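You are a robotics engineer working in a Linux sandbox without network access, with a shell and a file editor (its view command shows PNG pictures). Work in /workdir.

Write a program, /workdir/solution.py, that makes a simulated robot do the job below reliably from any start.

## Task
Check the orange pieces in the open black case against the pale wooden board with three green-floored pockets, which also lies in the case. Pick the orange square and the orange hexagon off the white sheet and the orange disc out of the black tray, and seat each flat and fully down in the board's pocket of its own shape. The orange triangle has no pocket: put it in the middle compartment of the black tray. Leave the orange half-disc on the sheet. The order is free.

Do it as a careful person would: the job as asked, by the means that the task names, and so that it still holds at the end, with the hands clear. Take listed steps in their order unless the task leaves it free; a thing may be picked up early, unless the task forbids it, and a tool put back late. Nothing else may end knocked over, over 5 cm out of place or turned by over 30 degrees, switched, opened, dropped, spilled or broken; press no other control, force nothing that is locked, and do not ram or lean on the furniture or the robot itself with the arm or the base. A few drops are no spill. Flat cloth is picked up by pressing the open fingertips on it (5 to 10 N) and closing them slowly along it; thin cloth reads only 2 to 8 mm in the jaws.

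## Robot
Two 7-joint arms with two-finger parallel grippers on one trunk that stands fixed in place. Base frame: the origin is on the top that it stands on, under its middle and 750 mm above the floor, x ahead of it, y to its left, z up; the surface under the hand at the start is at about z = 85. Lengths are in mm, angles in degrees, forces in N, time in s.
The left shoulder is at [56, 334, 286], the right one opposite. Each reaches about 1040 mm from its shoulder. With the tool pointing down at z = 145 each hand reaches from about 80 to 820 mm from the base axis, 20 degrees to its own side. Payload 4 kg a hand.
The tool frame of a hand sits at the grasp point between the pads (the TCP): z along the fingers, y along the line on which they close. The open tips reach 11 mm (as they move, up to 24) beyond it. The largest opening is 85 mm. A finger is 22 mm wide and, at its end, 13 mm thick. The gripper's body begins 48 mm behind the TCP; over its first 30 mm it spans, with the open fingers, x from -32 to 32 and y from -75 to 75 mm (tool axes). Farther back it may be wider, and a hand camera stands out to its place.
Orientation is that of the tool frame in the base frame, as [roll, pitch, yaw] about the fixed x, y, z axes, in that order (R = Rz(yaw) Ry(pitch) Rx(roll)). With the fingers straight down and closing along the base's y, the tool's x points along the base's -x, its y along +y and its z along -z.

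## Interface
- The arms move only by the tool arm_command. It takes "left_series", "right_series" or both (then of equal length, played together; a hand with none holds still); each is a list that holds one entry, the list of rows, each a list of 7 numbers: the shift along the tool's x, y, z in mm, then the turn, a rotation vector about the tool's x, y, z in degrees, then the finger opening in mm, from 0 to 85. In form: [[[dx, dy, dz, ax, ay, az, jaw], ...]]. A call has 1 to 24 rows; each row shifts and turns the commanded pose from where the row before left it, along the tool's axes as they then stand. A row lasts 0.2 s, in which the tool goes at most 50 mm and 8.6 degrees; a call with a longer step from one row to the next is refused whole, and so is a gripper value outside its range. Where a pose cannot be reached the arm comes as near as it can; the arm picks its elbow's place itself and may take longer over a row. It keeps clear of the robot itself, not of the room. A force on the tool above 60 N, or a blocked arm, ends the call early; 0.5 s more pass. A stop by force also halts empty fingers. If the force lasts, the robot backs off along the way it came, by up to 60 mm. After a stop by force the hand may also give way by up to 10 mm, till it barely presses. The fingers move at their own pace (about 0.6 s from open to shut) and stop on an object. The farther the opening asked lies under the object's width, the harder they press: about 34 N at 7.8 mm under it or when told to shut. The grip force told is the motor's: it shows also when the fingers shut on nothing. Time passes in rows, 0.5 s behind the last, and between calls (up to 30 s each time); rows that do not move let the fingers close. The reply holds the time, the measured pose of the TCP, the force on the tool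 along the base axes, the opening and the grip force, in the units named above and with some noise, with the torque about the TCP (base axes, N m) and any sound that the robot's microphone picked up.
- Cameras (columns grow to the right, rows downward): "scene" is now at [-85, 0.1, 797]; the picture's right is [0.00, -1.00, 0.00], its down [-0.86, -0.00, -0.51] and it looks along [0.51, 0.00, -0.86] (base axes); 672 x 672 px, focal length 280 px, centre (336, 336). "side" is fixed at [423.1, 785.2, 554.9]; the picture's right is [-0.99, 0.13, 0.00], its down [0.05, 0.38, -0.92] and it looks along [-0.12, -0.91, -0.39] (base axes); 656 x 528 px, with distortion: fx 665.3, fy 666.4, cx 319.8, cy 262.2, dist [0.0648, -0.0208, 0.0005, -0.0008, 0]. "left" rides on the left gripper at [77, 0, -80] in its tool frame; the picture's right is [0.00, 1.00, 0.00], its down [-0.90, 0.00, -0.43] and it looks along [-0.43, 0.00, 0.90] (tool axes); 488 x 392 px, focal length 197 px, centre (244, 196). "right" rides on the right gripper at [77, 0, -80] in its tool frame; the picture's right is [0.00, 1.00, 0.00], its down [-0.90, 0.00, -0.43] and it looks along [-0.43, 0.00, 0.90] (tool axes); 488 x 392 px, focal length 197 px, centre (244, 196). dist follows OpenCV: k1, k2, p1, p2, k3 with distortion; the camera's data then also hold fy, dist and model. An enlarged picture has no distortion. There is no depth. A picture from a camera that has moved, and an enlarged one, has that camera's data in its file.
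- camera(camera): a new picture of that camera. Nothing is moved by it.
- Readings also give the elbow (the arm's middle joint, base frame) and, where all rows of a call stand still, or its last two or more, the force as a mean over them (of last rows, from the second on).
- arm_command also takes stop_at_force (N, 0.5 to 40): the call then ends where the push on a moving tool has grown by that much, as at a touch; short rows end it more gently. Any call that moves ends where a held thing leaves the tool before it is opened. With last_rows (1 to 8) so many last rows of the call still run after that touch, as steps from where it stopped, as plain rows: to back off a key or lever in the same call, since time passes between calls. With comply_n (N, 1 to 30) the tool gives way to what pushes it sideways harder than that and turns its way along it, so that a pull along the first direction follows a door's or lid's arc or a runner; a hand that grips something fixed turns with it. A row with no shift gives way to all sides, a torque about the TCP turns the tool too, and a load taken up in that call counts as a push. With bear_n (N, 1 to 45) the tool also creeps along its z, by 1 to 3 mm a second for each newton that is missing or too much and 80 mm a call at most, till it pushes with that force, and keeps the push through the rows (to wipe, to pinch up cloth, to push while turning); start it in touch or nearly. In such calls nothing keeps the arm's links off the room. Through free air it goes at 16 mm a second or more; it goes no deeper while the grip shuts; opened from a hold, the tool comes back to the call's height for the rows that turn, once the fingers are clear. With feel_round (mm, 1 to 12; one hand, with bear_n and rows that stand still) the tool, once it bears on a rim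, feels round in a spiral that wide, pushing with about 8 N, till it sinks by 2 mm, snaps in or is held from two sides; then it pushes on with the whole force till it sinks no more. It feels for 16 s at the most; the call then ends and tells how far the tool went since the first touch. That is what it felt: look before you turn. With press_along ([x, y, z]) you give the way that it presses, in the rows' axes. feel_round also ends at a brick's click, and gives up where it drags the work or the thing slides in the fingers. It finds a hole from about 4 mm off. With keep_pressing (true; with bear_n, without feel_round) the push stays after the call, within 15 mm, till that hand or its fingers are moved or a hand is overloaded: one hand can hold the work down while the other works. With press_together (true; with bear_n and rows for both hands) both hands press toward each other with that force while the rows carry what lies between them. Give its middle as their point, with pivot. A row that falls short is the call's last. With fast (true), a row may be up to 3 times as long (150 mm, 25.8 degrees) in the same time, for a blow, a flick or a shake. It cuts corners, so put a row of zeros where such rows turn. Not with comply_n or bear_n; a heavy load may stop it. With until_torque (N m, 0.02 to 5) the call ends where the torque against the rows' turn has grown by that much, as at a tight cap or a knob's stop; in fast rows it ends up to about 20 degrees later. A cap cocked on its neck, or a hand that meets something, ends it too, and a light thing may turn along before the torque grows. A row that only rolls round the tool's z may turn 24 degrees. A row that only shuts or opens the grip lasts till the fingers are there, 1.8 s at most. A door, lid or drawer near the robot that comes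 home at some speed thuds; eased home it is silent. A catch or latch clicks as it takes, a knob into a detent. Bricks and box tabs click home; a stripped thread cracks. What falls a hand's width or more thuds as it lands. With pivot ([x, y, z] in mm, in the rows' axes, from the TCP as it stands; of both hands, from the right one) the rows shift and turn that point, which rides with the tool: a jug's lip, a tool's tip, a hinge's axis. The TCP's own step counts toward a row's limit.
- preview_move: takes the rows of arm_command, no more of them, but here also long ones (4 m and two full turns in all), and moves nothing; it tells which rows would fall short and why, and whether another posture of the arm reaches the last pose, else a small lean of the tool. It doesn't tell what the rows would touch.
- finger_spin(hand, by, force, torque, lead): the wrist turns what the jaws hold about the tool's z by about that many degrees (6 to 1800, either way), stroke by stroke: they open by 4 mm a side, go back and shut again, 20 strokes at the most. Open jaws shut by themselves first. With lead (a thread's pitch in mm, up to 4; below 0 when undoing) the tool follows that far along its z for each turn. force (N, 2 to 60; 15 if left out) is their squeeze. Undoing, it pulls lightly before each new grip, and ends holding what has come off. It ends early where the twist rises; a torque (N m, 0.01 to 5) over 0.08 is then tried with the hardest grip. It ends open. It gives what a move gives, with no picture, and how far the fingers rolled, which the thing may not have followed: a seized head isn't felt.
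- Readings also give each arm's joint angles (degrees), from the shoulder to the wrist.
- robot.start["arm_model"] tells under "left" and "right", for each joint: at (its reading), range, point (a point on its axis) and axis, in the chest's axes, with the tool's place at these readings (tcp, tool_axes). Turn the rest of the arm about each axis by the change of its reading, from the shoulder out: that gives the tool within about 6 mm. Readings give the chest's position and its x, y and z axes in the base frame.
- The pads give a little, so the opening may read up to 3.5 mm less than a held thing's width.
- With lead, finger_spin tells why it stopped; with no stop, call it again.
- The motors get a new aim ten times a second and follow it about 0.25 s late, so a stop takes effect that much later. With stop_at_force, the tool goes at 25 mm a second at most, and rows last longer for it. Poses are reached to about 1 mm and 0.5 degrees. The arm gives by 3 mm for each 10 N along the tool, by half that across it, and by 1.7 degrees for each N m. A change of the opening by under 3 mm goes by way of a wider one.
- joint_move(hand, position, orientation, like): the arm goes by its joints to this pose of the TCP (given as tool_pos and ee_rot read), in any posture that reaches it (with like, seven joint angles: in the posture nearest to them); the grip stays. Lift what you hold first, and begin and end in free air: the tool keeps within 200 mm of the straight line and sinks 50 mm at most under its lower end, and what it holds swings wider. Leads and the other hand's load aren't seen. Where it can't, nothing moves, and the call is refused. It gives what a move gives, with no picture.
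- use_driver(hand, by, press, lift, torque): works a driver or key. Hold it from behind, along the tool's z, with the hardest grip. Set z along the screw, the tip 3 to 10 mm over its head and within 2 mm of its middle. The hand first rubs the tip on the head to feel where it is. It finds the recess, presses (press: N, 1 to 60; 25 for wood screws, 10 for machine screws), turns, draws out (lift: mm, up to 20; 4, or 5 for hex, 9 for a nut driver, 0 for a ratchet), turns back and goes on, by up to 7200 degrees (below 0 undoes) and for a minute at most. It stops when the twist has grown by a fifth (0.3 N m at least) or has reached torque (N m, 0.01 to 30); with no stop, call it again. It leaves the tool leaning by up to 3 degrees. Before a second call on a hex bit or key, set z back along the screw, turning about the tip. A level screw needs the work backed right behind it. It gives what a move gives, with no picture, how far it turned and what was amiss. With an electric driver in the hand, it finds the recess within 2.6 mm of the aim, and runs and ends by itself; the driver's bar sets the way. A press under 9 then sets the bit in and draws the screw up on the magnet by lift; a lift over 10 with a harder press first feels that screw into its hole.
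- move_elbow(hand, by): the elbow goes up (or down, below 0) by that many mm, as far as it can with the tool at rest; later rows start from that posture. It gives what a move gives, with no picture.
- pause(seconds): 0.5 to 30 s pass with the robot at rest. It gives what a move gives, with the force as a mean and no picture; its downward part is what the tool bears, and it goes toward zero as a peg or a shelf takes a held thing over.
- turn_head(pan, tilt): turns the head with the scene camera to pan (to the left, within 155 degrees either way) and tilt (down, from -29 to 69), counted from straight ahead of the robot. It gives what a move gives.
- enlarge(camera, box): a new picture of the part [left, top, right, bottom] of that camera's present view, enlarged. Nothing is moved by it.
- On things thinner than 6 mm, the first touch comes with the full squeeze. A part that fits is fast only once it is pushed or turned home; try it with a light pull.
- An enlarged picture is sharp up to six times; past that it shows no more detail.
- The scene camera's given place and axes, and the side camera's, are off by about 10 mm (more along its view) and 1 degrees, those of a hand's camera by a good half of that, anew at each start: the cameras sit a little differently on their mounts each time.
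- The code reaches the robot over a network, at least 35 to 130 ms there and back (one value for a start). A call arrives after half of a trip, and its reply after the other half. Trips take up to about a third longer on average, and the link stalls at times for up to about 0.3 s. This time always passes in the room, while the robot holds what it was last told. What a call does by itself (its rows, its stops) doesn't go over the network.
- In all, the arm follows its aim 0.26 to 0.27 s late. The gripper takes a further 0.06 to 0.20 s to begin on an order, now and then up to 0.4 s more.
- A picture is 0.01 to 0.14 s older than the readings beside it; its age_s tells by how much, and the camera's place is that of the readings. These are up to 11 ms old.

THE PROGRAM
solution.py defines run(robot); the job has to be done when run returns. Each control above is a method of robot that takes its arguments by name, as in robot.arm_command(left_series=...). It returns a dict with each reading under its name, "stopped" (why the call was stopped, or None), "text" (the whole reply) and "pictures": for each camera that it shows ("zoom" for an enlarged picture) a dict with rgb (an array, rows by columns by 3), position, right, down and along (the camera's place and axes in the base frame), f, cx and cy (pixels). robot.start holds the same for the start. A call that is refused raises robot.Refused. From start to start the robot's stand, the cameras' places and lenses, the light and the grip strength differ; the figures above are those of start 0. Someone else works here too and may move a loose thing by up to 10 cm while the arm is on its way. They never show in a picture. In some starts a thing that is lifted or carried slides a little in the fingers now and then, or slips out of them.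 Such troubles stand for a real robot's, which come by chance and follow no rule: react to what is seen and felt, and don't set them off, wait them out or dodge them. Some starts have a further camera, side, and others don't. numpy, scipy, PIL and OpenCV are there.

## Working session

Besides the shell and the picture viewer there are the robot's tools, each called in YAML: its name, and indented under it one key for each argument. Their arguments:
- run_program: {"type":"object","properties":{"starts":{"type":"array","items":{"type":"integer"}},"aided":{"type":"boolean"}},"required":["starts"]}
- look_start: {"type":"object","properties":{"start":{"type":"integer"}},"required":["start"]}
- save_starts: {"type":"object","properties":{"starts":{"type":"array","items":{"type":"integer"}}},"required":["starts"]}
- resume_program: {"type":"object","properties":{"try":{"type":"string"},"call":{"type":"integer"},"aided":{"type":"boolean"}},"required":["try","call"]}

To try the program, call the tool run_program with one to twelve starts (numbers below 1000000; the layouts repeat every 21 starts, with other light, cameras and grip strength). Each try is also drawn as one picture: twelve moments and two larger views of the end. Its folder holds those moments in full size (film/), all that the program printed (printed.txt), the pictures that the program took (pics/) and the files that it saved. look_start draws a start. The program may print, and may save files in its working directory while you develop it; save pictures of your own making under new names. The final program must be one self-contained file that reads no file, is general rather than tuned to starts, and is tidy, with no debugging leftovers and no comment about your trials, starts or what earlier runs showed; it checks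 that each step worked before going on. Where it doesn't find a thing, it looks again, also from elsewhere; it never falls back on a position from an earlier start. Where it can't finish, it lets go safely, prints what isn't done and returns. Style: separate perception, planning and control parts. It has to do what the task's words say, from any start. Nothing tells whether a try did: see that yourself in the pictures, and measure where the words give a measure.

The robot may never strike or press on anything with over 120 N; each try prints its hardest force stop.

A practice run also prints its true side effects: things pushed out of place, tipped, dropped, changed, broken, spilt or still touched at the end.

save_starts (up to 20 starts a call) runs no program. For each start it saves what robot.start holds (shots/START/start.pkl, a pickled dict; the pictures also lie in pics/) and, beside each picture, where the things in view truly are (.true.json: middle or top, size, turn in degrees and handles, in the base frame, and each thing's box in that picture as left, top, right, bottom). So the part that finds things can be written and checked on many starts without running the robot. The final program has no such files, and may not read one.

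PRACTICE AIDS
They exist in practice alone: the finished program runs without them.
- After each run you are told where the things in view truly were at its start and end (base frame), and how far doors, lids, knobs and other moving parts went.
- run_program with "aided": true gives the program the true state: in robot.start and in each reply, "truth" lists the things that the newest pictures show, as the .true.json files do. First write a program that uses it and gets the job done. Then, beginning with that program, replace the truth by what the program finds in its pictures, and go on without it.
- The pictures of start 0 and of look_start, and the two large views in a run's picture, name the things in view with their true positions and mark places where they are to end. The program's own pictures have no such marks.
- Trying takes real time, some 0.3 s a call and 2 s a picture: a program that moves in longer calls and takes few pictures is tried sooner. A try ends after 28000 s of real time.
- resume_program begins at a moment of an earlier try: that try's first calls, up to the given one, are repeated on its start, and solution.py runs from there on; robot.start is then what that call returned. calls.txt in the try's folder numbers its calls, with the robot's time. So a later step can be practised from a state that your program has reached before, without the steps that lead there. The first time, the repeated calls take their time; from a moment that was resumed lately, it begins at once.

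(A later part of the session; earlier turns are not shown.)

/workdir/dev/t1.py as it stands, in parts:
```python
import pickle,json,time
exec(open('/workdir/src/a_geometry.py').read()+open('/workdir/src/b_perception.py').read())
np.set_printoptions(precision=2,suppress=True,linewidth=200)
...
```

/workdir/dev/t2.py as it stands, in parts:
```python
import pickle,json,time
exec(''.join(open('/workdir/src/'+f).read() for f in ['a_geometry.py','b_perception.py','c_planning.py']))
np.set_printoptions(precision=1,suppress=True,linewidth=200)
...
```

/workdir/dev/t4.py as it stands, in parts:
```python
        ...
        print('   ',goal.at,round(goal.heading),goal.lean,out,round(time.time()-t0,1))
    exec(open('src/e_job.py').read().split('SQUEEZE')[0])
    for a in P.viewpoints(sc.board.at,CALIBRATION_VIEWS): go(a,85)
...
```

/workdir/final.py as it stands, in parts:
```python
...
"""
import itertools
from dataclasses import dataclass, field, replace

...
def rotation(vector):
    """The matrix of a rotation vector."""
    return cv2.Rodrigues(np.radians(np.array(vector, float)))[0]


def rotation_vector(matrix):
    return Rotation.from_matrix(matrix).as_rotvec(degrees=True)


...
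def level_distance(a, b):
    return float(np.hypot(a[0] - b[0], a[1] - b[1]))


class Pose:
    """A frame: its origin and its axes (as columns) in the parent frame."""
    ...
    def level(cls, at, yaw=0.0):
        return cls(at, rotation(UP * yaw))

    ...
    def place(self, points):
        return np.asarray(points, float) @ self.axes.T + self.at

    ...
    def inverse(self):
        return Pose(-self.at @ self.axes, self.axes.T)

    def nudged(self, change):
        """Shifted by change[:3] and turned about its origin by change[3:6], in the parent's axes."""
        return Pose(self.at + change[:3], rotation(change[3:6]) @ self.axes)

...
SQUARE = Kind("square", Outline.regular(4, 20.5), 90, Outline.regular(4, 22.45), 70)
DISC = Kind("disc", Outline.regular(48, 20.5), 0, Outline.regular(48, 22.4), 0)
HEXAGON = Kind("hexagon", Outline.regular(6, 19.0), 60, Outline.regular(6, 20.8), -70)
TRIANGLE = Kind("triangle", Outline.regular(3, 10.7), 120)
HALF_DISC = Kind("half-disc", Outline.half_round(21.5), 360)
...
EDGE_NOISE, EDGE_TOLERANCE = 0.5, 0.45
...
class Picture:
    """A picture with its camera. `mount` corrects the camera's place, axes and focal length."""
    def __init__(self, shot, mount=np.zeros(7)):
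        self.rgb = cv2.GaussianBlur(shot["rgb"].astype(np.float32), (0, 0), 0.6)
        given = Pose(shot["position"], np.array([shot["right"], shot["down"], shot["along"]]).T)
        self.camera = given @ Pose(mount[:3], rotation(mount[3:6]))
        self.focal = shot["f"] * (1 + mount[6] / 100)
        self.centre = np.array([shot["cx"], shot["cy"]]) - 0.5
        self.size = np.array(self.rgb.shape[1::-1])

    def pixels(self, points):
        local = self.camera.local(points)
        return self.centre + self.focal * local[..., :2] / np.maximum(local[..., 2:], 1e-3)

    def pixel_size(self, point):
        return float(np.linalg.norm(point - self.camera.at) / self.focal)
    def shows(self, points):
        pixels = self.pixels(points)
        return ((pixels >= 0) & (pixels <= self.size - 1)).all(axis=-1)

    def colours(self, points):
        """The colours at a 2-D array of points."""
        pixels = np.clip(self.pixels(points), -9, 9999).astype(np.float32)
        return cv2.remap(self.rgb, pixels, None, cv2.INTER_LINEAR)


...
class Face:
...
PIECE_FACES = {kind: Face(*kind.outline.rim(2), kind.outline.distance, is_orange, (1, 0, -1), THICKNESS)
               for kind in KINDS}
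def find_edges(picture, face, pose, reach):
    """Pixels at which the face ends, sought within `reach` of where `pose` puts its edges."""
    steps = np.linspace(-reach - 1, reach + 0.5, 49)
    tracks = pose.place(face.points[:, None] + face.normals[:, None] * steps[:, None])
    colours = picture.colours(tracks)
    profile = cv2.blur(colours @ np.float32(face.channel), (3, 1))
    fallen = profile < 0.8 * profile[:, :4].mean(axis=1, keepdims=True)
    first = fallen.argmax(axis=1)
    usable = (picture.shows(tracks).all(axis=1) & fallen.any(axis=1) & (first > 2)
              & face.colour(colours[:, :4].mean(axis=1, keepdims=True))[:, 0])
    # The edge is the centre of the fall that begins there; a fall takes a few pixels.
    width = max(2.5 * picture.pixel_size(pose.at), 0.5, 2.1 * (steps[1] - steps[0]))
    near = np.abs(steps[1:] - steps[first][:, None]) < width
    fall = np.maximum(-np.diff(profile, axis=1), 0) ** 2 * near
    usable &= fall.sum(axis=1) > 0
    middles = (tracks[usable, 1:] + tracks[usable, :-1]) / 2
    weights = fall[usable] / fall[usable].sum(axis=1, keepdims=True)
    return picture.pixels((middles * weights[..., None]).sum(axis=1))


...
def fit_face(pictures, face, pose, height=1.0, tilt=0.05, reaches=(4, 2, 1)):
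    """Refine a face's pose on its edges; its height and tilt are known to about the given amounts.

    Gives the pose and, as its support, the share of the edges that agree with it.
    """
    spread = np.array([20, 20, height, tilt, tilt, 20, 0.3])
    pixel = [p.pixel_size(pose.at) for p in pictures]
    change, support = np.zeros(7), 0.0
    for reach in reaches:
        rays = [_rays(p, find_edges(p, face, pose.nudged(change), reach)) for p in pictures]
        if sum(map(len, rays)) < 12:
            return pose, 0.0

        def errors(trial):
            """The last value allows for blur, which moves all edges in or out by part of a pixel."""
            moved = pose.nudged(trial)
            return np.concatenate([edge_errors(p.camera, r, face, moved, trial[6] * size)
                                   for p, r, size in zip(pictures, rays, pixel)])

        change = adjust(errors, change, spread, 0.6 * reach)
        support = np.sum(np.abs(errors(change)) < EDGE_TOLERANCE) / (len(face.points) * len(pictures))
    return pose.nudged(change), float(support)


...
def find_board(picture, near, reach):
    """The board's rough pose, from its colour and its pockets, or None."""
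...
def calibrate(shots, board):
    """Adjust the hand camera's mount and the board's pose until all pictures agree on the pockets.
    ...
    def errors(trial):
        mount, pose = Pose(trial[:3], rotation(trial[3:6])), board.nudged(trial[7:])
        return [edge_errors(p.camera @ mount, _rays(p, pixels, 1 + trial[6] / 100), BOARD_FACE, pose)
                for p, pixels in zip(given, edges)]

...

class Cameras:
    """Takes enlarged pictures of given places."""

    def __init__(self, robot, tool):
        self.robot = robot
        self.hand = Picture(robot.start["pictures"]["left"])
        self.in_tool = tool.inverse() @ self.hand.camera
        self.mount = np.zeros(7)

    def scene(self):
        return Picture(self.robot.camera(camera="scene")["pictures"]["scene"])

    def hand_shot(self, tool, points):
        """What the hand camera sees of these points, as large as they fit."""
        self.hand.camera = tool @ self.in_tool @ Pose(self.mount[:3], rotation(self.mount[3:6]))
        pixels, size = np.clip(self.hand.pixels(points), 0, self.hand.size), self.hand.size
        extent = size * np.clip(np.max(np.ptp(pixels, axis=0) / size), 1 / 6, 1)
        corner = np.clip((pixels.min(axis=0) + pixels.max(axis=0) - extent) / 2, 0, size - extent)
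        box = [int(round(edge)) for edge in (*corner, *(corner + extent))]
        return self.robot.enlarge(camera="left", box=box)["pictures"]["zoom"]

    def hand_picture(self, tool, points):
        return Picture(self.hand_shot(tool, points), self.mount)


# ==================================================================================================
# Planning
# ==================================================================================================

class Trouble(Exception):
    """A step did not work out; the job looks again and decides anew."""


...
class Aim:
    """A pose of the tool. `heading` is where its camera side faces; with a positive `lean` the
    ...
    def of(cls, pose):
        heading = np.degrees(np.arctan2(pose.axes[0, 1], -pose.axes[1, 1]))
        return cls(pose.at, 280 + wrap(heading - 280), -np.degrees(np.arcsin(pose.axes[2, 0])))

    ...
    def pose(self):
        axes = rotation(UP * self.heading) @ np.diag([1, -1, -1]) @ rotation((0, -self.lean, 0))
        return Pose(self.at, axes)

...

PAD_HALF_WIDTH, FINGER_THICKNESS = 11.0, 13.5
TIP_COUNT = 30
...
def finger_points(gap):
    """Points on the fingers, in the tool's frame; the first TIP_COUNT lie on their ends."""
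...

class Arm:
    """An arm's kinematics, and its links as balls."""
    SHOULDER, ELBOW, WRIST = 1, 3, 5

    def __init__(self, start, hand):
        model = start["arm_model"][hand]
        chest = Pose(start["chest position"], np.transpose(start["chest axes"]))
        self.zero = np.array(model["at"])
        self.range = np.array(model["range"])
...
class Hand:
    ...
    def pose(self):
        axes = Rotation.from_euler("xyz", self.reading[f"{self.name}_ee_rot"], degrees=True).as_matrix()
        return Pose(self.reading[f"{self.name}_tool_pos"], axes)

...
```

```bash
cd /workdir; python3 - <<'E'
import re
def sub(path, a, b, n=1):
    s=open(path).read(); assert s.count(a)>=1, (path,a); s=s.replace(a,b,n); open(path,'w').write(s)
A,B,C,D,J=['src/'+x for x in ('a_geometry.py','b_perception.py','c_planning.py','d_control.py','e_job.py')]
# finger geometry goes with the equipment
s=open(C).read()
i,j=s.index('PAD_HALF_WIDTH, FINGER_THICKNESS'),s.index('class Arm:')
block=s[i:j]; open(C,'w').write(s[:i]+s[j:])
open(A,'a').write('\n'+block.rstrip()+'\n')
sub(A,'import itertools\n','import heapq\nimport itertools\n')

sub(B,'''        self.size = np.array(self.rgb.shape[1::-1])
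''','''        self.size = np.array(self.rgb.shape[1::-1])
        self.covered = np.zeros(self.rgb.shape[:2], np.uint8)

    def cover(self, points):
        """Marks the convex body with these corners as being in the way."""
        cv2.fillConvexPoly(self.covered, cv2.convexHull(np.round(self.pixels(points)).astype(np.int32)), 1)
''')
sub(B,'''    def colours(self, points):''','''    def shows_freely(self, points):
        columns, rows = np.clip(self.pixels(points), 0, self.size - 1).round().astype(int).T
        return self.shows(points) & (self.covered[rows, columns] == 0)

    def colours(self, points):''')
sub(B,'''    usable = (picture.shows(tracks).all(axis=1) & fallen.any(axis=1) & (first > 2)
''','''    usable = (picture.shows(tracks).all(axis=1) & picture.shows_freely(pose.place(face.points))
              & fallen.any(axis=1) & (first > 2)
''')
sub(B,'''        support = np.sum(np.abs(errors(change)) < EDGE_TOLERANCE) / (len(face.points) * len(pictures))
''','''        in_view = [max(p.shows_freely(pose.nudged(change).place(face.points)).mean(), 0.55) for p in pictures]
        support = np.sum(np.abs(errors(change)) < EDGE_TOLERANCE) / (len(face.points) * sum(in_view))
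''')
s=open(B).read(); i=s.index('class Cameras:')
open(B,'w').write(s[:i]+'''class Cameras:
    """Takes pictures. The hand camera's place is reckoned from the tool's, so that the two agree."""

    def __init__(self, robot, tool):
        self.robot = robot
        self.whole = Picture(robot.start["pictures"]["left"])
        self.in_tool = tool.inverse() @ self.whole.camera
        self.mount = np.zeros(7)

    def scene(self):
        return Picture(self.robot.camera(camera="scene")["pictures"]["scene"])

    def hand_shot(self, tool, points):
        """What the hand camera sees of these points, as large as they fit."""
        self.whole.camera = tool @ self.in_tool @ Pose(self.mount[:3], rotation(self.mount[3:6]))
        pixels, size = np.clip(self.whole.pixels(points), 0, self.whole.size), self.whole.size
        extent = size * np.clip(np.max(np.ptp(pixels, axis=0) / size), 1 / 6, 1)
        corner = np.clip((pixels.min(axis=0) + pixels.max(axis=0) - extent) / 2, 0, size - extent)
        box = [int(round(edge)) for edge in (*corner, *(corner + extent))]
        shot = self.robot.enlarge(camera="left", box=box)["pictures"]["zoom"]
        return {**shot, "position": tool.place(self.in_tool.at)}

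    def hand_picture(self, tool, gap, points):
        return self.developed(self.hand_shot(tool, points), tool, gap)

    def developed(self, shot, tool, gap):
        """A hand camera's shot as a picture in which the fingers are marked."""
        picture, fingers = Picture(shot, self.mount), finger_points(gap - 2)
        for side in (-1, 1):
            picture.cover(tool.place(fingers[fingers[:, 1] * side > 0]))
        return picture
''')
E
cat > dev/ld.py <<'E'
import sys,pickle,numpy as np,cv2,os,types
sys.path.insert(0,'/workdir')
from final import *
import final as F
np.set_printoptions(precision=2,suppress=True,linewidth=200)
def toolpose(st): return Pose(st['left_tool_pos'],Rotation.from_euler('xyz',st['left_ee_rot'],degrees=True).as_matrix())
NAMES={'square piece':SQUARE,'disc piece':DISC,'hexagon piece':HEXAGON,'triangle piece':TRIANGLE,'semicircle piece':HALF_DISC}
def load(r):
    d=pickle.load(open(f'/workdir/runs/{r}/out.pkl','rb'))
    cams=Cameras(types.SimpleNamespace(start=d['start']),toolpose(d['start']))
    d['T']=[toolpose(p['state']) for p in d['pics']]
    d['S']=[{**p,'position':T.place(cams.in_tool.at)} if p['cam']!='scene' else p for p,T in zip(d['pics'],d['T'])]
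    f=f'/workdir/runs/{r}/mount2.pkl'
    if not os.path.exists(f):
        shots=[p for p in d['S'] if 'calibrate' in p['tag']][:7]
        b=find_board(Picture(shots[0]),[250,30],200)
        m,b,s=calibrate(shots,b); pickle.dump((m,b.at,b.axes),open(f,'wb')); print('cal',m,b.at,b.yaw,np.array(s))
    m,at,ax=pickle.load(open(f,'rb'))
    d['mount'],d['board']=m,Pose(at,ax); cams.mount=m; d['cams']=cams
    d['P']=[cams.developed(p,T,p['state']['left_finger_gap']) if p['cam']!='scene' else Picture(p) for p,T in zip(d['S'],d['T'])]
    return d
def truth(p): return {NAMES[t['name']]:t for t in p['truth'] or [] if t['name'] in NAMES}
def tpose(k,t):
    yaw=t['yaw']+{SQUARE:0,DISC:0,HEXAGON:90,TRIANGLE:180,HALF_DISC:90}[k]
    P=Pose.level(np.array(t['centre'])+[0,0,2],yaw)
    if k==TRIANGLE: P=P@Pose((5.35,0,0))
    return P
E
dev/build.sh; cd dev; cat > t6.py <<'E'
from ld import *
for r in ('008_start0','008_start2'):
    d=load(r)
    print(d['mount'],d['board'].at)
    ims=[]
    for i,p in enumerate(d['pics']):
        if p['tag'].endswith('look_at'):
            P=d['P'][i]; T=d['T'][i]
            tr=truth(p)
            k=min(tr,key=lambda k:level_distance(tr[k]['centre'],T.place((0,0,20))))
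            if level_distance(tr[k]['centre'],T.place((0,0,20)))>25: continue
            t=tr[k]; pose=tpose(k,t)
            out=[]
            for h,ti in ((.05,.05),(.7,1.5),(2,10)):
                f,s=fit_face([P],PIECE_FACES[k],pose,h,ti,(5,3,2,1))
                out.append(f'{f.at-pose.at} {f.tilt:4.1f} {s:.2f}')
            print(i,p['tag'][-20:-8].rjust(12),k.name[:4],t['centre'][2],t['tilt'],*out,sep=' | ')
            if r.endswith('0') and len(ims)<12:
                im=p['rgb'].copy(); im[P.covered>0,2]=200; ims.append(im)
    if ims: cv2.imwrite('../m1.png',np.vstack([np.hstack([cv2.resize(a,(366,294)) for a in ims[i:i+4]]) for i in (0,4,8)])[...,::-1])
E
python3 t6.py
```

```text
cal [ 0.48  2.06  6.17 -0.11  0.26 -0.22 -0.16] [278.78  20.15  94.08] -0.1370505319138379 [1.   1.   1.   0.95 1.   0.98 1.  ]
[ 0.48  2.06  6.17 -0.11  0.26 -0.22 -0.16] [278.78  20.15  94.08]
13 | _pieces/pick | squa | 91.0 | 0 | [ 0.14  0.08 -0.01]  0.0 1.00 | [-0.09 -0.26 -0.26]  1.4 1.00 | [-0.07 -0.18 -0.62]  2.2 1.00
14 | look_at_load | squa | 101.0 | 3 | [0.6  0.42 0.  ]  0.0 1.00 | [ 0.23 -0.12  0.37]  2.4 0.98 | [ 0.25 -0.02 -0.34]  4.4 1.02
15 | look_at_load | squa | 104.0 | 1 | [ 0.18  0.28 -0.  ]  0.0 1.00 | [ 0.23  0.27 -0.03]  0.4 1.00 | [0.24 0.27 0.16]  1.1 1.00
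17 | look_at_load | squa | 95.0 | 1 | [-0.23 -0.06 -0.01]  0.0 1.00 | [-0.   -0.07 -0.37]  1.2 0.98 | [ 0.14 -0.05 -0.  ]  3.4 1.00
18 | t_pieces/put | squa | 94.0 | 0 | [ 0.04 -0.04 -0.  ]  0.0 1.00 | [-0.18 -0.04  0.13]  0.2 1.00 | [-0.19 -0.04  0.2 ]  0.2 1.00
19 | _pieces/pick | hexa | 91.0 | 0 | [ 0.66 -0.08 -0.01]  0.0 1.00 | [ 0.5   0.02 -0.58]  0.4 1.00 | [ 0.34  0.15 -1.34]  0.8 1.00
20 | look_at_load | hexa | 103.0 | 0 | [ 0.23 -0.43 -0.  ]  0.0 1.00 | [ 0.16 -0.38 -0.19]  0.5 1.00 | [ 0.16 -0.39 -0.12]  1.0 1.00
30 | _pieces/pick | disc | 92.0 | 0 | [ 0.29 -0.2  -0.01]  0.0 0.92 | [ 0.4   0.22 -0.56]  1.1 0.94 | [ 0.43  0.37 -0.79]  1.2 0.92
38 | _pieces/pick | disc | 92.0 | 0 | [ 0.37 -0.49 -0.  ]  0.0 0.79 | [ 0.22  0.06 -0.67]  1.2 0.88 | [ 0.31  0.32 -1.  ]  1.1 0.90
39 | look_at_load | disc | 127.0 | 1 | [ 0.46 -0.15 -0.  ]  0.0 0.76 | [ 0.51  0.37 -0.43]  0.9 0.76 | [ 0.6   1.08 -1.35]  0.7 0.74
47 | _pieces/pick | squa | 94.0 | 0 | [-0.19 -0.09  0.  ]  0.0 1.00 | [-0.28 -0.09  0.15]  0.2 1.00 | [-0.32 -0.09  0.22]  0.3 1.00
52 | _pieces/pick | disc | 96.0 | 6 | [ 1.39  0.34 -0.  ]  0.0 0.67 | [ 0.44 -0.27 -0.07]  3.5 1.00 | [ 1.02  0.16 -1.3 ]  5.5 1.00
53 | look_at_load | disc | 110.0 | 6 | [2.24 1.1  0.  ]  0.0 0.57 | [0.93 0.79 0.12]  2.7 0.62 | [ 1.25  1.18 -1.  ]  6.5 0.86
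54 | look_at_load | disc | 107.0 | 2 | [ 0.31  0.12 -0.  ]  0.0 0.74 | [ 0.42  0.2  -0.3 ]  1.2 0.81 | [ 0.93  0.57 -1.34]  2.1 0.83
56 | look_at_load | disc | 97.0 | 2 | [-0.04 -0.19 -0.01]  0.0 0.91 | [ 0.26  0.1  -0.54]  1.3 0.92 | [ 0.65  0.46 -1.32]  2.2 0.94
57 | t_pieces/put | disc | 94.0 | 0 | [ 0.66 -0.21 -0.  ]  0.0 1.00 | [ 0.87 -0.1  -0.4 ]  0.4 1.00 | [ 1.06  0.01 -0.86]  0.2 1.00
63 | _pieces/pick | tria | 91.0 | 0 | [ 0.09 -0.56 -0.01]  0.0 1.00 | [-0.1 -0.2 -0.8]  1.4 1.00 | [-0.47  0.35 -2.08]  1.9 1.00
64 | look_at_load | tria | 102.0 | 0 | [-0.41  0.04 -0.  ]  0.0 0.97 | [-0.4   0.1  -0.05]  0.1 0.97 | [-0.32  0.63 -0.36]  5.1 1.00
72 | _pieces/pick | hexa | 94.0 | 11 | [-2.39  1.68 -0.  ]  0.0 0.56 | [-0.77  0.37  0.58]  3.7 0.69 | [-0.35  0.61  0.07] 10.0 1.00
73 | look_at_load | hexa | 107.0 | 12 | [-1.82 -0.41  0.  ]  0.0 0.46 | [-1.19 -0.64  0.18]  1.5 0.58 | [-0.55 -0.12 -0.58]  6.0 0.81
86 | _pieces/pick | hexa | 91.0 | 10 | [2.71 0.04 0.  ]  0.0 0.46 | [ 2.21 -0.    0.22]  1.1 0.58 | [0.58 0.26 1.28] 12.2 0.73
87 | look_at_load | hexa | 102.0 | 10 | [1.7 0.3 0. ]  0.0 0.35 | [-0.27  0.93  0.75]  3.7 0.58 | [ 0.6   0.71 -0.79]  7.5 0.97
88 | look_at_load | hexa | 107.0 | 2 | [ 0.34  0.08 -0.  ]  0.0 0.97 | [ 0.41  0.05 -0.05]  0.7 0.97 | [ 0.42 -0.06 -0.01]  1.4 0.97
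90 | look_at_load | hexa | 99.0 | 3 | [ 0.97 -0.01 -0.01]  0.0 0.78 | [ 1.21  0.18 -0.44]  2.1 1.00 | [ 1.43 -0.44 -1.03]  5.8 1.00
91 | t_pieces/put | hexa | 94.0 | 0 | [ 0.51 -0.12 -0.  ]  0.0 1.00 | [ 0.63 -0.06 -0.31]  0.3 1.00 | [ 0.72 -0.02 -0.57]  0.4 1.00
100 | _pieces/pick | tria | 88.0 | 0 | [-0.26 -0.28  0.  ]  0.0 0.77 | [-0.1  -0.23 -0.  ]  0.0 0.67 | [-0.11 -0.25  0.  ]  0.1 0.67
101 | look_at_load | tria | 99.0 | 0 | [0.38 0.07 0.  ]  0.0 0.50 | [0.36 0.07 0.  ]  0.0 0.50 | [0.36 0.06 0.  ]  0.0 0.50
102 | look_at_load | tria | 97.0 | 1 | [ 0.53  0.86 -0.  ]  0.0 0.68 | [ 0.33  0.96 -0.16]  0.6 0.65 | [ 0.01  1.15 -0.2 ]  4.1 0.61
103 | look_at_load | tria | 92.0 | 1 | [ 0.91  0.51 -0.  ]  0.0 0.97 | [ 0.93  0.71 -0.21]  0.6 1.00 | [ 1.1   0.87 -0.21]  3.4 0.91
104 | t_pieces/put | tria | 92.0 | 0 | [ 0.42 -0.11 -0.  ]  0.0 1.00 | [ 0.38  0.18 -0.49]  1.0 1.00 | [ 0.38  0.69 -1.34]  1.4 1.00
cal [ 4.38 -3.13  2.6  -0.12  0.19 -0.12 -0.06] [228.36  20.05  93.98] -0.06796533003005673 [1.   1.   1.   1.   0.96 0.95 1.  ]
[ 4.38 -3.13  2.6  -0.12  0.19 -0.12 -0.06] [228.36  20.05  93.98]
13 | _pieces/pick | squa | 91.0 | 0 | [-0.19  0.16 -0.01]  0.0 0.88 | [ 0.1   0.58 -0.63]  2.5 1.00 | [ 0.2   0.73 -0.67]  3.8 1.00
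14 | look_at_load | squa | 102.0 | 0 | [-0.63  0.47 -0.01]  0.0 1.00 | [-0.51  0.68 -0.32]  1.0 1.02 | [-0.48  0.76 -0.32]  1.5 1.02
15 | look_at_load | squa | 106.0 | 0 | [-0.08  0.47 -0.01]  0.0 0.66 | [ 0.55  0.48 -0.65]  3.0 1.00 | [0.4  0.45 0.54]  5.7 0.77
17 | look_at_load | squa | 95.0 | 3 | [-0.13 -0.15  0.01]  0.0 0.66 | [-0.48 -0.12  0.68]  2.3 1.00 | [-0.54 -0.12  0.76]  2.7 1.00
18 | t_pieces/put | squa | 94.0 | 0 | [-0.12 -0.33 -0.01]  0.0 0.50 | [ 0.54 -0.33 -0.51]  4.2 1.00 | [-0.81 -0.32  0.05]  0.2 0.75
19 | _pieces/pick | hexa | 91.0 | 0 | [ 0.03 -0.17 -0.01]  0.0 1.00 | [-0.12 -0.04 -0.56]  0.4 1.00 | [-0.27  0.11 -1.3 ]  0.9 1.00
20 | look_at_load | hexa | 102.0 | 1 | [ 0.04 -0.11  0.  ]  0.0 1.00 | [ 0.07 -0.13  0.09]  0.3 1.00 | [ 0.13 -0.15  0.28]  0.6 1.00
21 | look_at_load | hexa | 117.0 | 8 | [-0.27 -0.64 -0.01]  0.0 0.69 | [-0.15 -0.24 -1.  ]  2.0 0.97 | [-0.16 -0.01 -1.  ]  5.7 1.00
31 | _pieces/pick | disc | 92.0 | 0 | [-0.36 -0.82  0.  ]  0.0 0.85 | [-0.26 -0.54 -0.36]  0.8 0.88 | [-0.13 -0.13 -0.95]  1.1 0.90
41 | _pieces/pick | disc | 92.0 | 0 | [-0.05 -0.63 -0.01]  0.0 0.85 | [-0.19 -0.13 -0.78]  1.1 0.85 | [-0.03  1.61 -1.58]  5.1 0.77
42 | look_at_load | disc | 127.0 | 0 | [-0.18 -0.16 -0.01]  0.0 0.85 | [-0.28  0.12 -0.22]  0.4 0.88 | [-0.21  0.61 -0.83]  0.3 0.83
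47 | _pieces/pick | tria | 91.0 | 0 | [-1.05 -0.98 -0.  ]  0.0 1.00 | [-0.91 -0.77 -0.45]  0.5 1.00 | [-1.35 -1.18  0.  ]  0.7 0.67
55 | _pieces/pick | tria | 91.0 | 0 | [ 0.18 -0.63 -0.01]  0.0 1.00 | [-0.5  -0.71 -0.67]  1.3 1.00 | [-1.44 -0.59 -1.64]  0.9 1.00
63 | _pieces/pick | hexa | 91.0 | 0 | [-0.46 -0.99 -0.01]  0.0 1.00 | [-0.43 -0.66 -0.63]  0.6 1.00 | [-0.42 -0.41 -1.23]  0.5 1.00
64 | look_at_load | hexa | 101.0 | 0 | [-0.04 -0.74 -0.01]  0.0 0.94 | [ 0.03 -0.45 -0.47]  0.8 0.97 | [-0.24  0.11 -1.49]  1.6 0.84
65 | look_at_load | hexa | 108.0 | 2 | [ 0.02 -0.51 -0.01]  0.0 1.00 | [ 0.11 -0.16 -0.53]  1.4 1.00 | [ 0.12 -0.01 -0.85]  1.5 1.00
67 | look_at_load | hexa | 96.0 | 1 | [-0.51 -0.57  0.  ]  0.0 1.00 | [ 0.03 -0.08 -0.35]  1.7 0.75 | [-0.48 -0.52 -0.05]  0.0 0.75
68 | t_pieces/put | hexa | 94.0 | 0 | [-0.47 -0.47 -0.01]  0.0 1.00 | [-0.47 -0.26 -0.42]  1.0 1.00 | [-0.47 -0.15 -0.67]  1.1 1.00
73 | _pieces/pick | tria | 91.0 | 0 | [-0.71 -0.3  -0.  ]  0.0 1.00 | [-0.43 -0.33 -0.52]  0.9 1.00 | [ 0.01 -0.32 -1.33]  1.3 1.00
81 | _pieces/pick | tria | 91.0 | 0 | [-0.6 -0.7 -0. ]  0.0 1.00 | [ 0.35  0.14 -1.66]  0.1 0.60 | [ 1.44  2.08 -3.88] 13.9 0.79
89 | _pieces/pick | tria | 91.0 | 0 | [-0.26 -0.61 -0.01]  0.0 1.00 | [-0.39 -0.29 -0.67]  1.4 1.00 | [-0.68  0.19 -1.76]  1.9 1.00
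90 | look_at_load | tria | 102.0 | 0 | [-0.41  0.11 -0.  ]  0.0 0.91 | [-0.42  0.27 -0.21]  0.5 0.97 | [-0.46  0.55 -0.29]  4.3 1.00
```

View /workdir/m1.png

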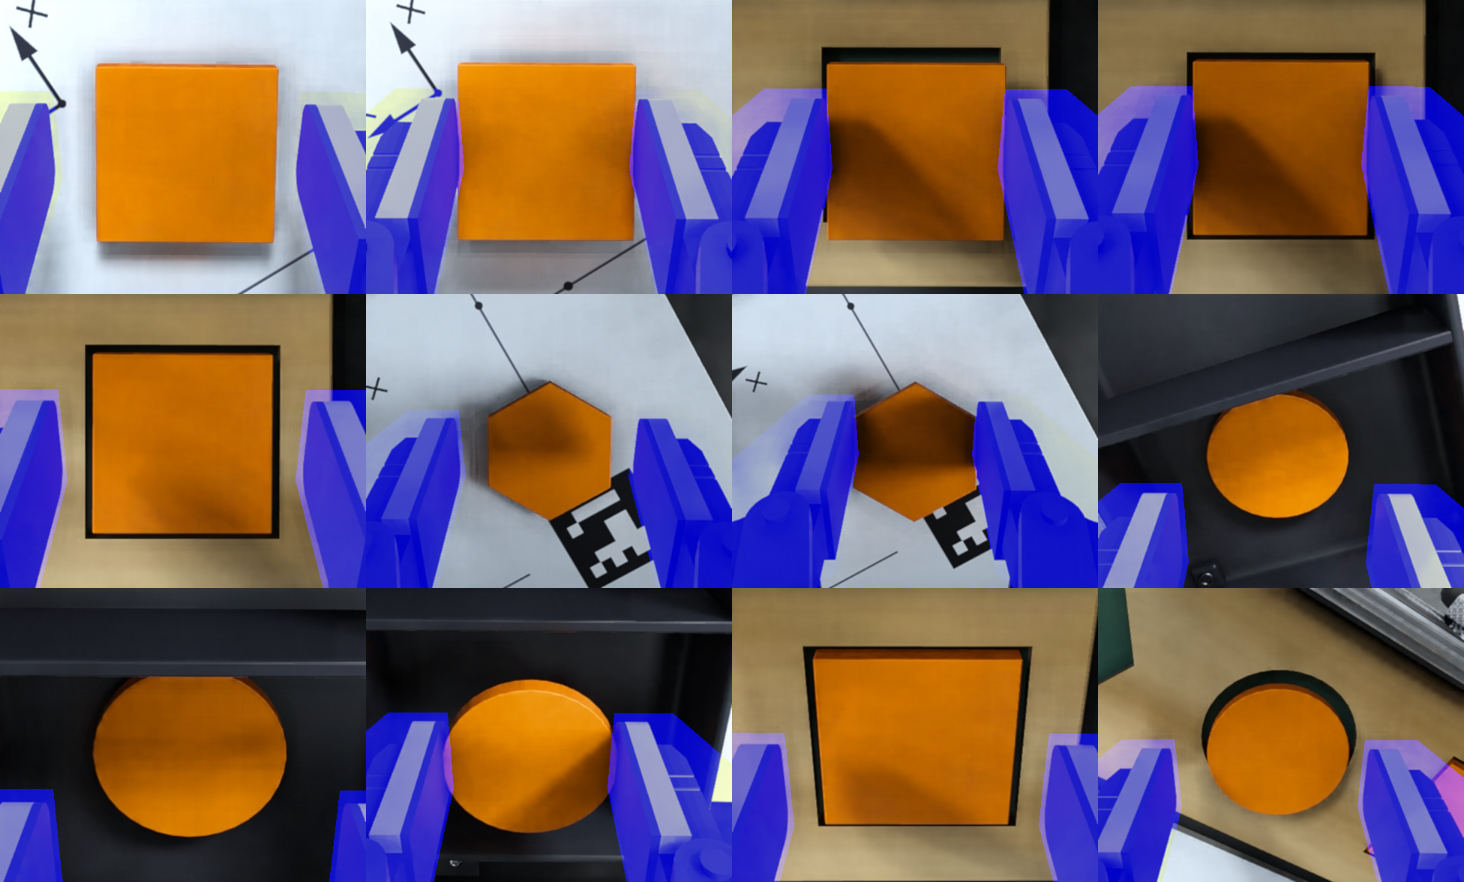

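```bash
cd /workdir/dev; cat > t7.py <<'E'
from ld import *
for r in ('008_start0','008_start2'):
    d=load(r)
    idx=[i for i,p in enumerate(d['pics']) if p['cam']!='scene']
    A=np.vstack([np.c_[d['T'][i].axes,np.eye(3)] for i in idx]); b=np.concatenate([d['pics'][i]['position']-d['T'][i].at for i in idx])
    x=np.linalg.lstsq(A,b,rcond=None)[0]; res=(b-A@x).reshape(-1,3)
    print(r,x,'res',res.std(0))
    R=np.array([rotation_vector((d['T'][i].inverse()@Picture(d['pics'][i]).camera).axes@d['cams'].in_tool.axes.T) for i in idx])
    print('rot in tool',R.mean(0),R.std(0))
    Rb=np.array([rotation_vector(Picture(d['pics'][i]).camera.axes@(d['T'][i]@d['cams'].in_tool).axes.T) for i in idx])
    for k,i in enumerate(idx[:12]): print(i,Aim.of(d['T'][i]),res[k],R[k],Rb[k])
    print(repr(d['pics'][5]['right'].tolist()),d['pics'][5]['position'].tolist())
E
python3 t7.py | sed 's/np.float64//g' | cut -c1-220
```

```text
008_start0 [ 76.94  -0.05 -79.95   0.73  -0.74   0.2 ] res [0.19 0.18 0.18]
rot in tool [ 0.09  0.05 -0.01] [0.05 0.06 0.04]
1 Aim(at=array([446.6, 199.6, 267.9]), heading=(229.7), lean=(-12.000000000000002)) [0.16 0.3  0.11] [ 0.11 -0.04 -0.05] [-0.03 -0.1   0.07]
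2 Aim(at=array([300.4,  79.1, 179.4]), heading=(180.40034906549596), lean=(0.2)) [ 0.29 -0.13  0.13] [ 0.04  0.06 -0.09] [-0.04  0.06  0.09]
3 Aim(at=array([282.2,  29.2, 198.1]), heading=(194.97210086327254), lean=(16.199999999999996)) [0.41 0.15 0.1 ] [ 0.05  0.06 -0.06] [-0.08  0.04  0.04]
4 Aim(at=array([277.4,  97.5, 181.3]), heading=(234.97920881071957), lean=(-11.999999999999998)) [ 0.05 -0.31  0.21] [ 0.03  0.   -0.05] [-0.02 -0.01  0.06]
5 Aim(at=array([239.6,  64.7, 194.5]), heading=(269.89947639670527), lean=(0.09999999999999999)) [ 0.27 -0.18 -0.21] [0.07 0.06 0.03] [-0.06 -0.07 -0.03]
6 Aim(at=array([330.3,  99.5, 181.2]), heading=(269.96450288316385), lean=(-19.8)) [0.18 0.06 0.32] [0.08 0.04 0.01] [-0.04 -0.08  0.02]
7 Aim(at=array([229.6,  57.3, 174.4]), heading=(299.9735928478245), lean=(-14.200000000000003)) [-0.02 -0.01 -0.07] [0.1  0.12 0.01] [-0.06 -0.15  0.02]
8 Aim(at=array([277.5,  72.5, 185.2]), heading=(335.30069813311854), lean=(0.2)) [-0.02  0.01  0.03] [ 0.12  0.16 -0.06] [ 0.04 -0.2   0.06]
9 Aim(at=array([279.5,  87.2, 208.8]), heading=(269.9035902934913), lean=(-20.2)) [-0.01 -0.15 -0.19] [ 0.12  0.   -0.04] [-0.   -0.1   0.08]
10 Aim(at=array([279.5,  43.7, 224.9]), heading=(269.70069814268857), lean=(0.10000000000000005)) [ 0.16  0.33 -0.01] [ 0.2   0.11 -0.04] [-0.11 -0.2   0.04]
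11 Aim(at=array([456.2,  77.7, 201.8]), heading=(269.7), lean=(-20.2)) [ 0.15  0.25 -0.09] [0.1  0.09 0.01] [-0.09 -0.09  0.03]
12 Aim(at=array([618.4,  46.6, 230.2]), heading=(270.0322521723616), lean=(-19.8)) [-0.34  0.06 -0.18] [ 0.16  0.05 -0.01] [-0.05 -0.15  0.06]
[-1.0, 0.0035, -0.0056] [240.1, -13.3, 274.3]
008_start2 [ 76.9   -0.03 -79.77  -0.76  -0.07   0.3 ] res [0.17 0.16 0.18]
rot in tool [-0.06 -0.04 -0.03] [0.03 0.04 0.03]
1 Aim(at=array([381.4, 181.3, 267.9]), heading=(229.89999999999998), lean=(-12.000000000000002)) [-0.09 -0.16 -0.12] [-0.02 -0.02 -0.04] [0.03 0.01 0.03]
2 Aim(at=array([233.2,  64.5, 179.7]), heading=(180.39999999999998), lean=(9.706282597239736e-20)) [0.16 0.31 0.02] [0.04 0.09 0.02] [-0.04  0.09 -0.01]
3 Aim(at=array([212.4,  14.5, 197. ]), heading=(195.07260405240095), lean=(15.899999999999997)) [-0.01  0.02  0.34] [-0.02  0.03  0.01] [ 0.01  0.04 -0.  ]
4 Aim(at=array([209. ,  80.7, 181.6]), heading=(235.0790381233603), lean=(-12.099999999999998)) [-0.02 -0.18 -0.42] [-0.07 -0.03 -0.05] [0.07 0.04 0.03]
5 Aim(at=array([170.8,  50.8, 195.1]), heading=(270.10017453301384), lean=(-0.10000000000000002)) [-0.16 -0.17 -0.01] [-0.01 -0.   -0.01] [0.   0.01 0.01]
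6 Aim(at=array([263.3,  83.7, 182.7]), heading=(270.0684042739939), lean=(-19.999999999999996)) [ 0.51 -0.15 -0.07] [-0.11 -0.1  -0.04] [ 0.1   0.12 -0.  ]
7 Aim(at=array([159.8,  42.5, 173.8]), heading=(300.0), lean=(-14.2)) [-0.06  0.07 -0.1 ] [-0.02 -0.1  -0.02] [0.07 0.07 0.02]
8 Aim(at=array([209. ,  56.8, 184.3]), heading=(334.9001745330138), lean=(-0.09999999999999999)) [-0.11  0.03  0.09] [-0.08 -0.11 -0.05] [-0.02  0.13  0.05]
9 Aim(at=array([229. ,  88.1, 208.5]), heading=(270.0), lean=(-19.9)) [0.13 0.32 0.21] [-0.07 -0.06  0.  ] [ 0.06  0.07 -0.03]
10 Aim(at=array([226.5,  44.9, 225.3]), heading=(269.99965093290905), lean=(-0.10000000000000003)) [-0.25  0.23  0.19] [-0.03 -0.02 -0.02] [0.02 0.03 0.02]
11 Aim(at=array([404.7,  65. , 201.6]), heading=(270.1315957260061), lean=(-19.999999999999996)) [ 0.3  -0.16  0.03] [-0.11 -0.02 -0.04] [ 0.02  0.12 -0.  ]
12 Aim(at=array([566.6,  45.5, 229. ]), heading=(270.0973931290134), lean=(-20.000000000000004)) [ 0.16 -0.06  0.03] [-0.06 -0.04 -0.03] [0.04 0.07 0.01]
[-1.0, -0.0014, -0.0017] [169.9, -26.2, 275.3]
```

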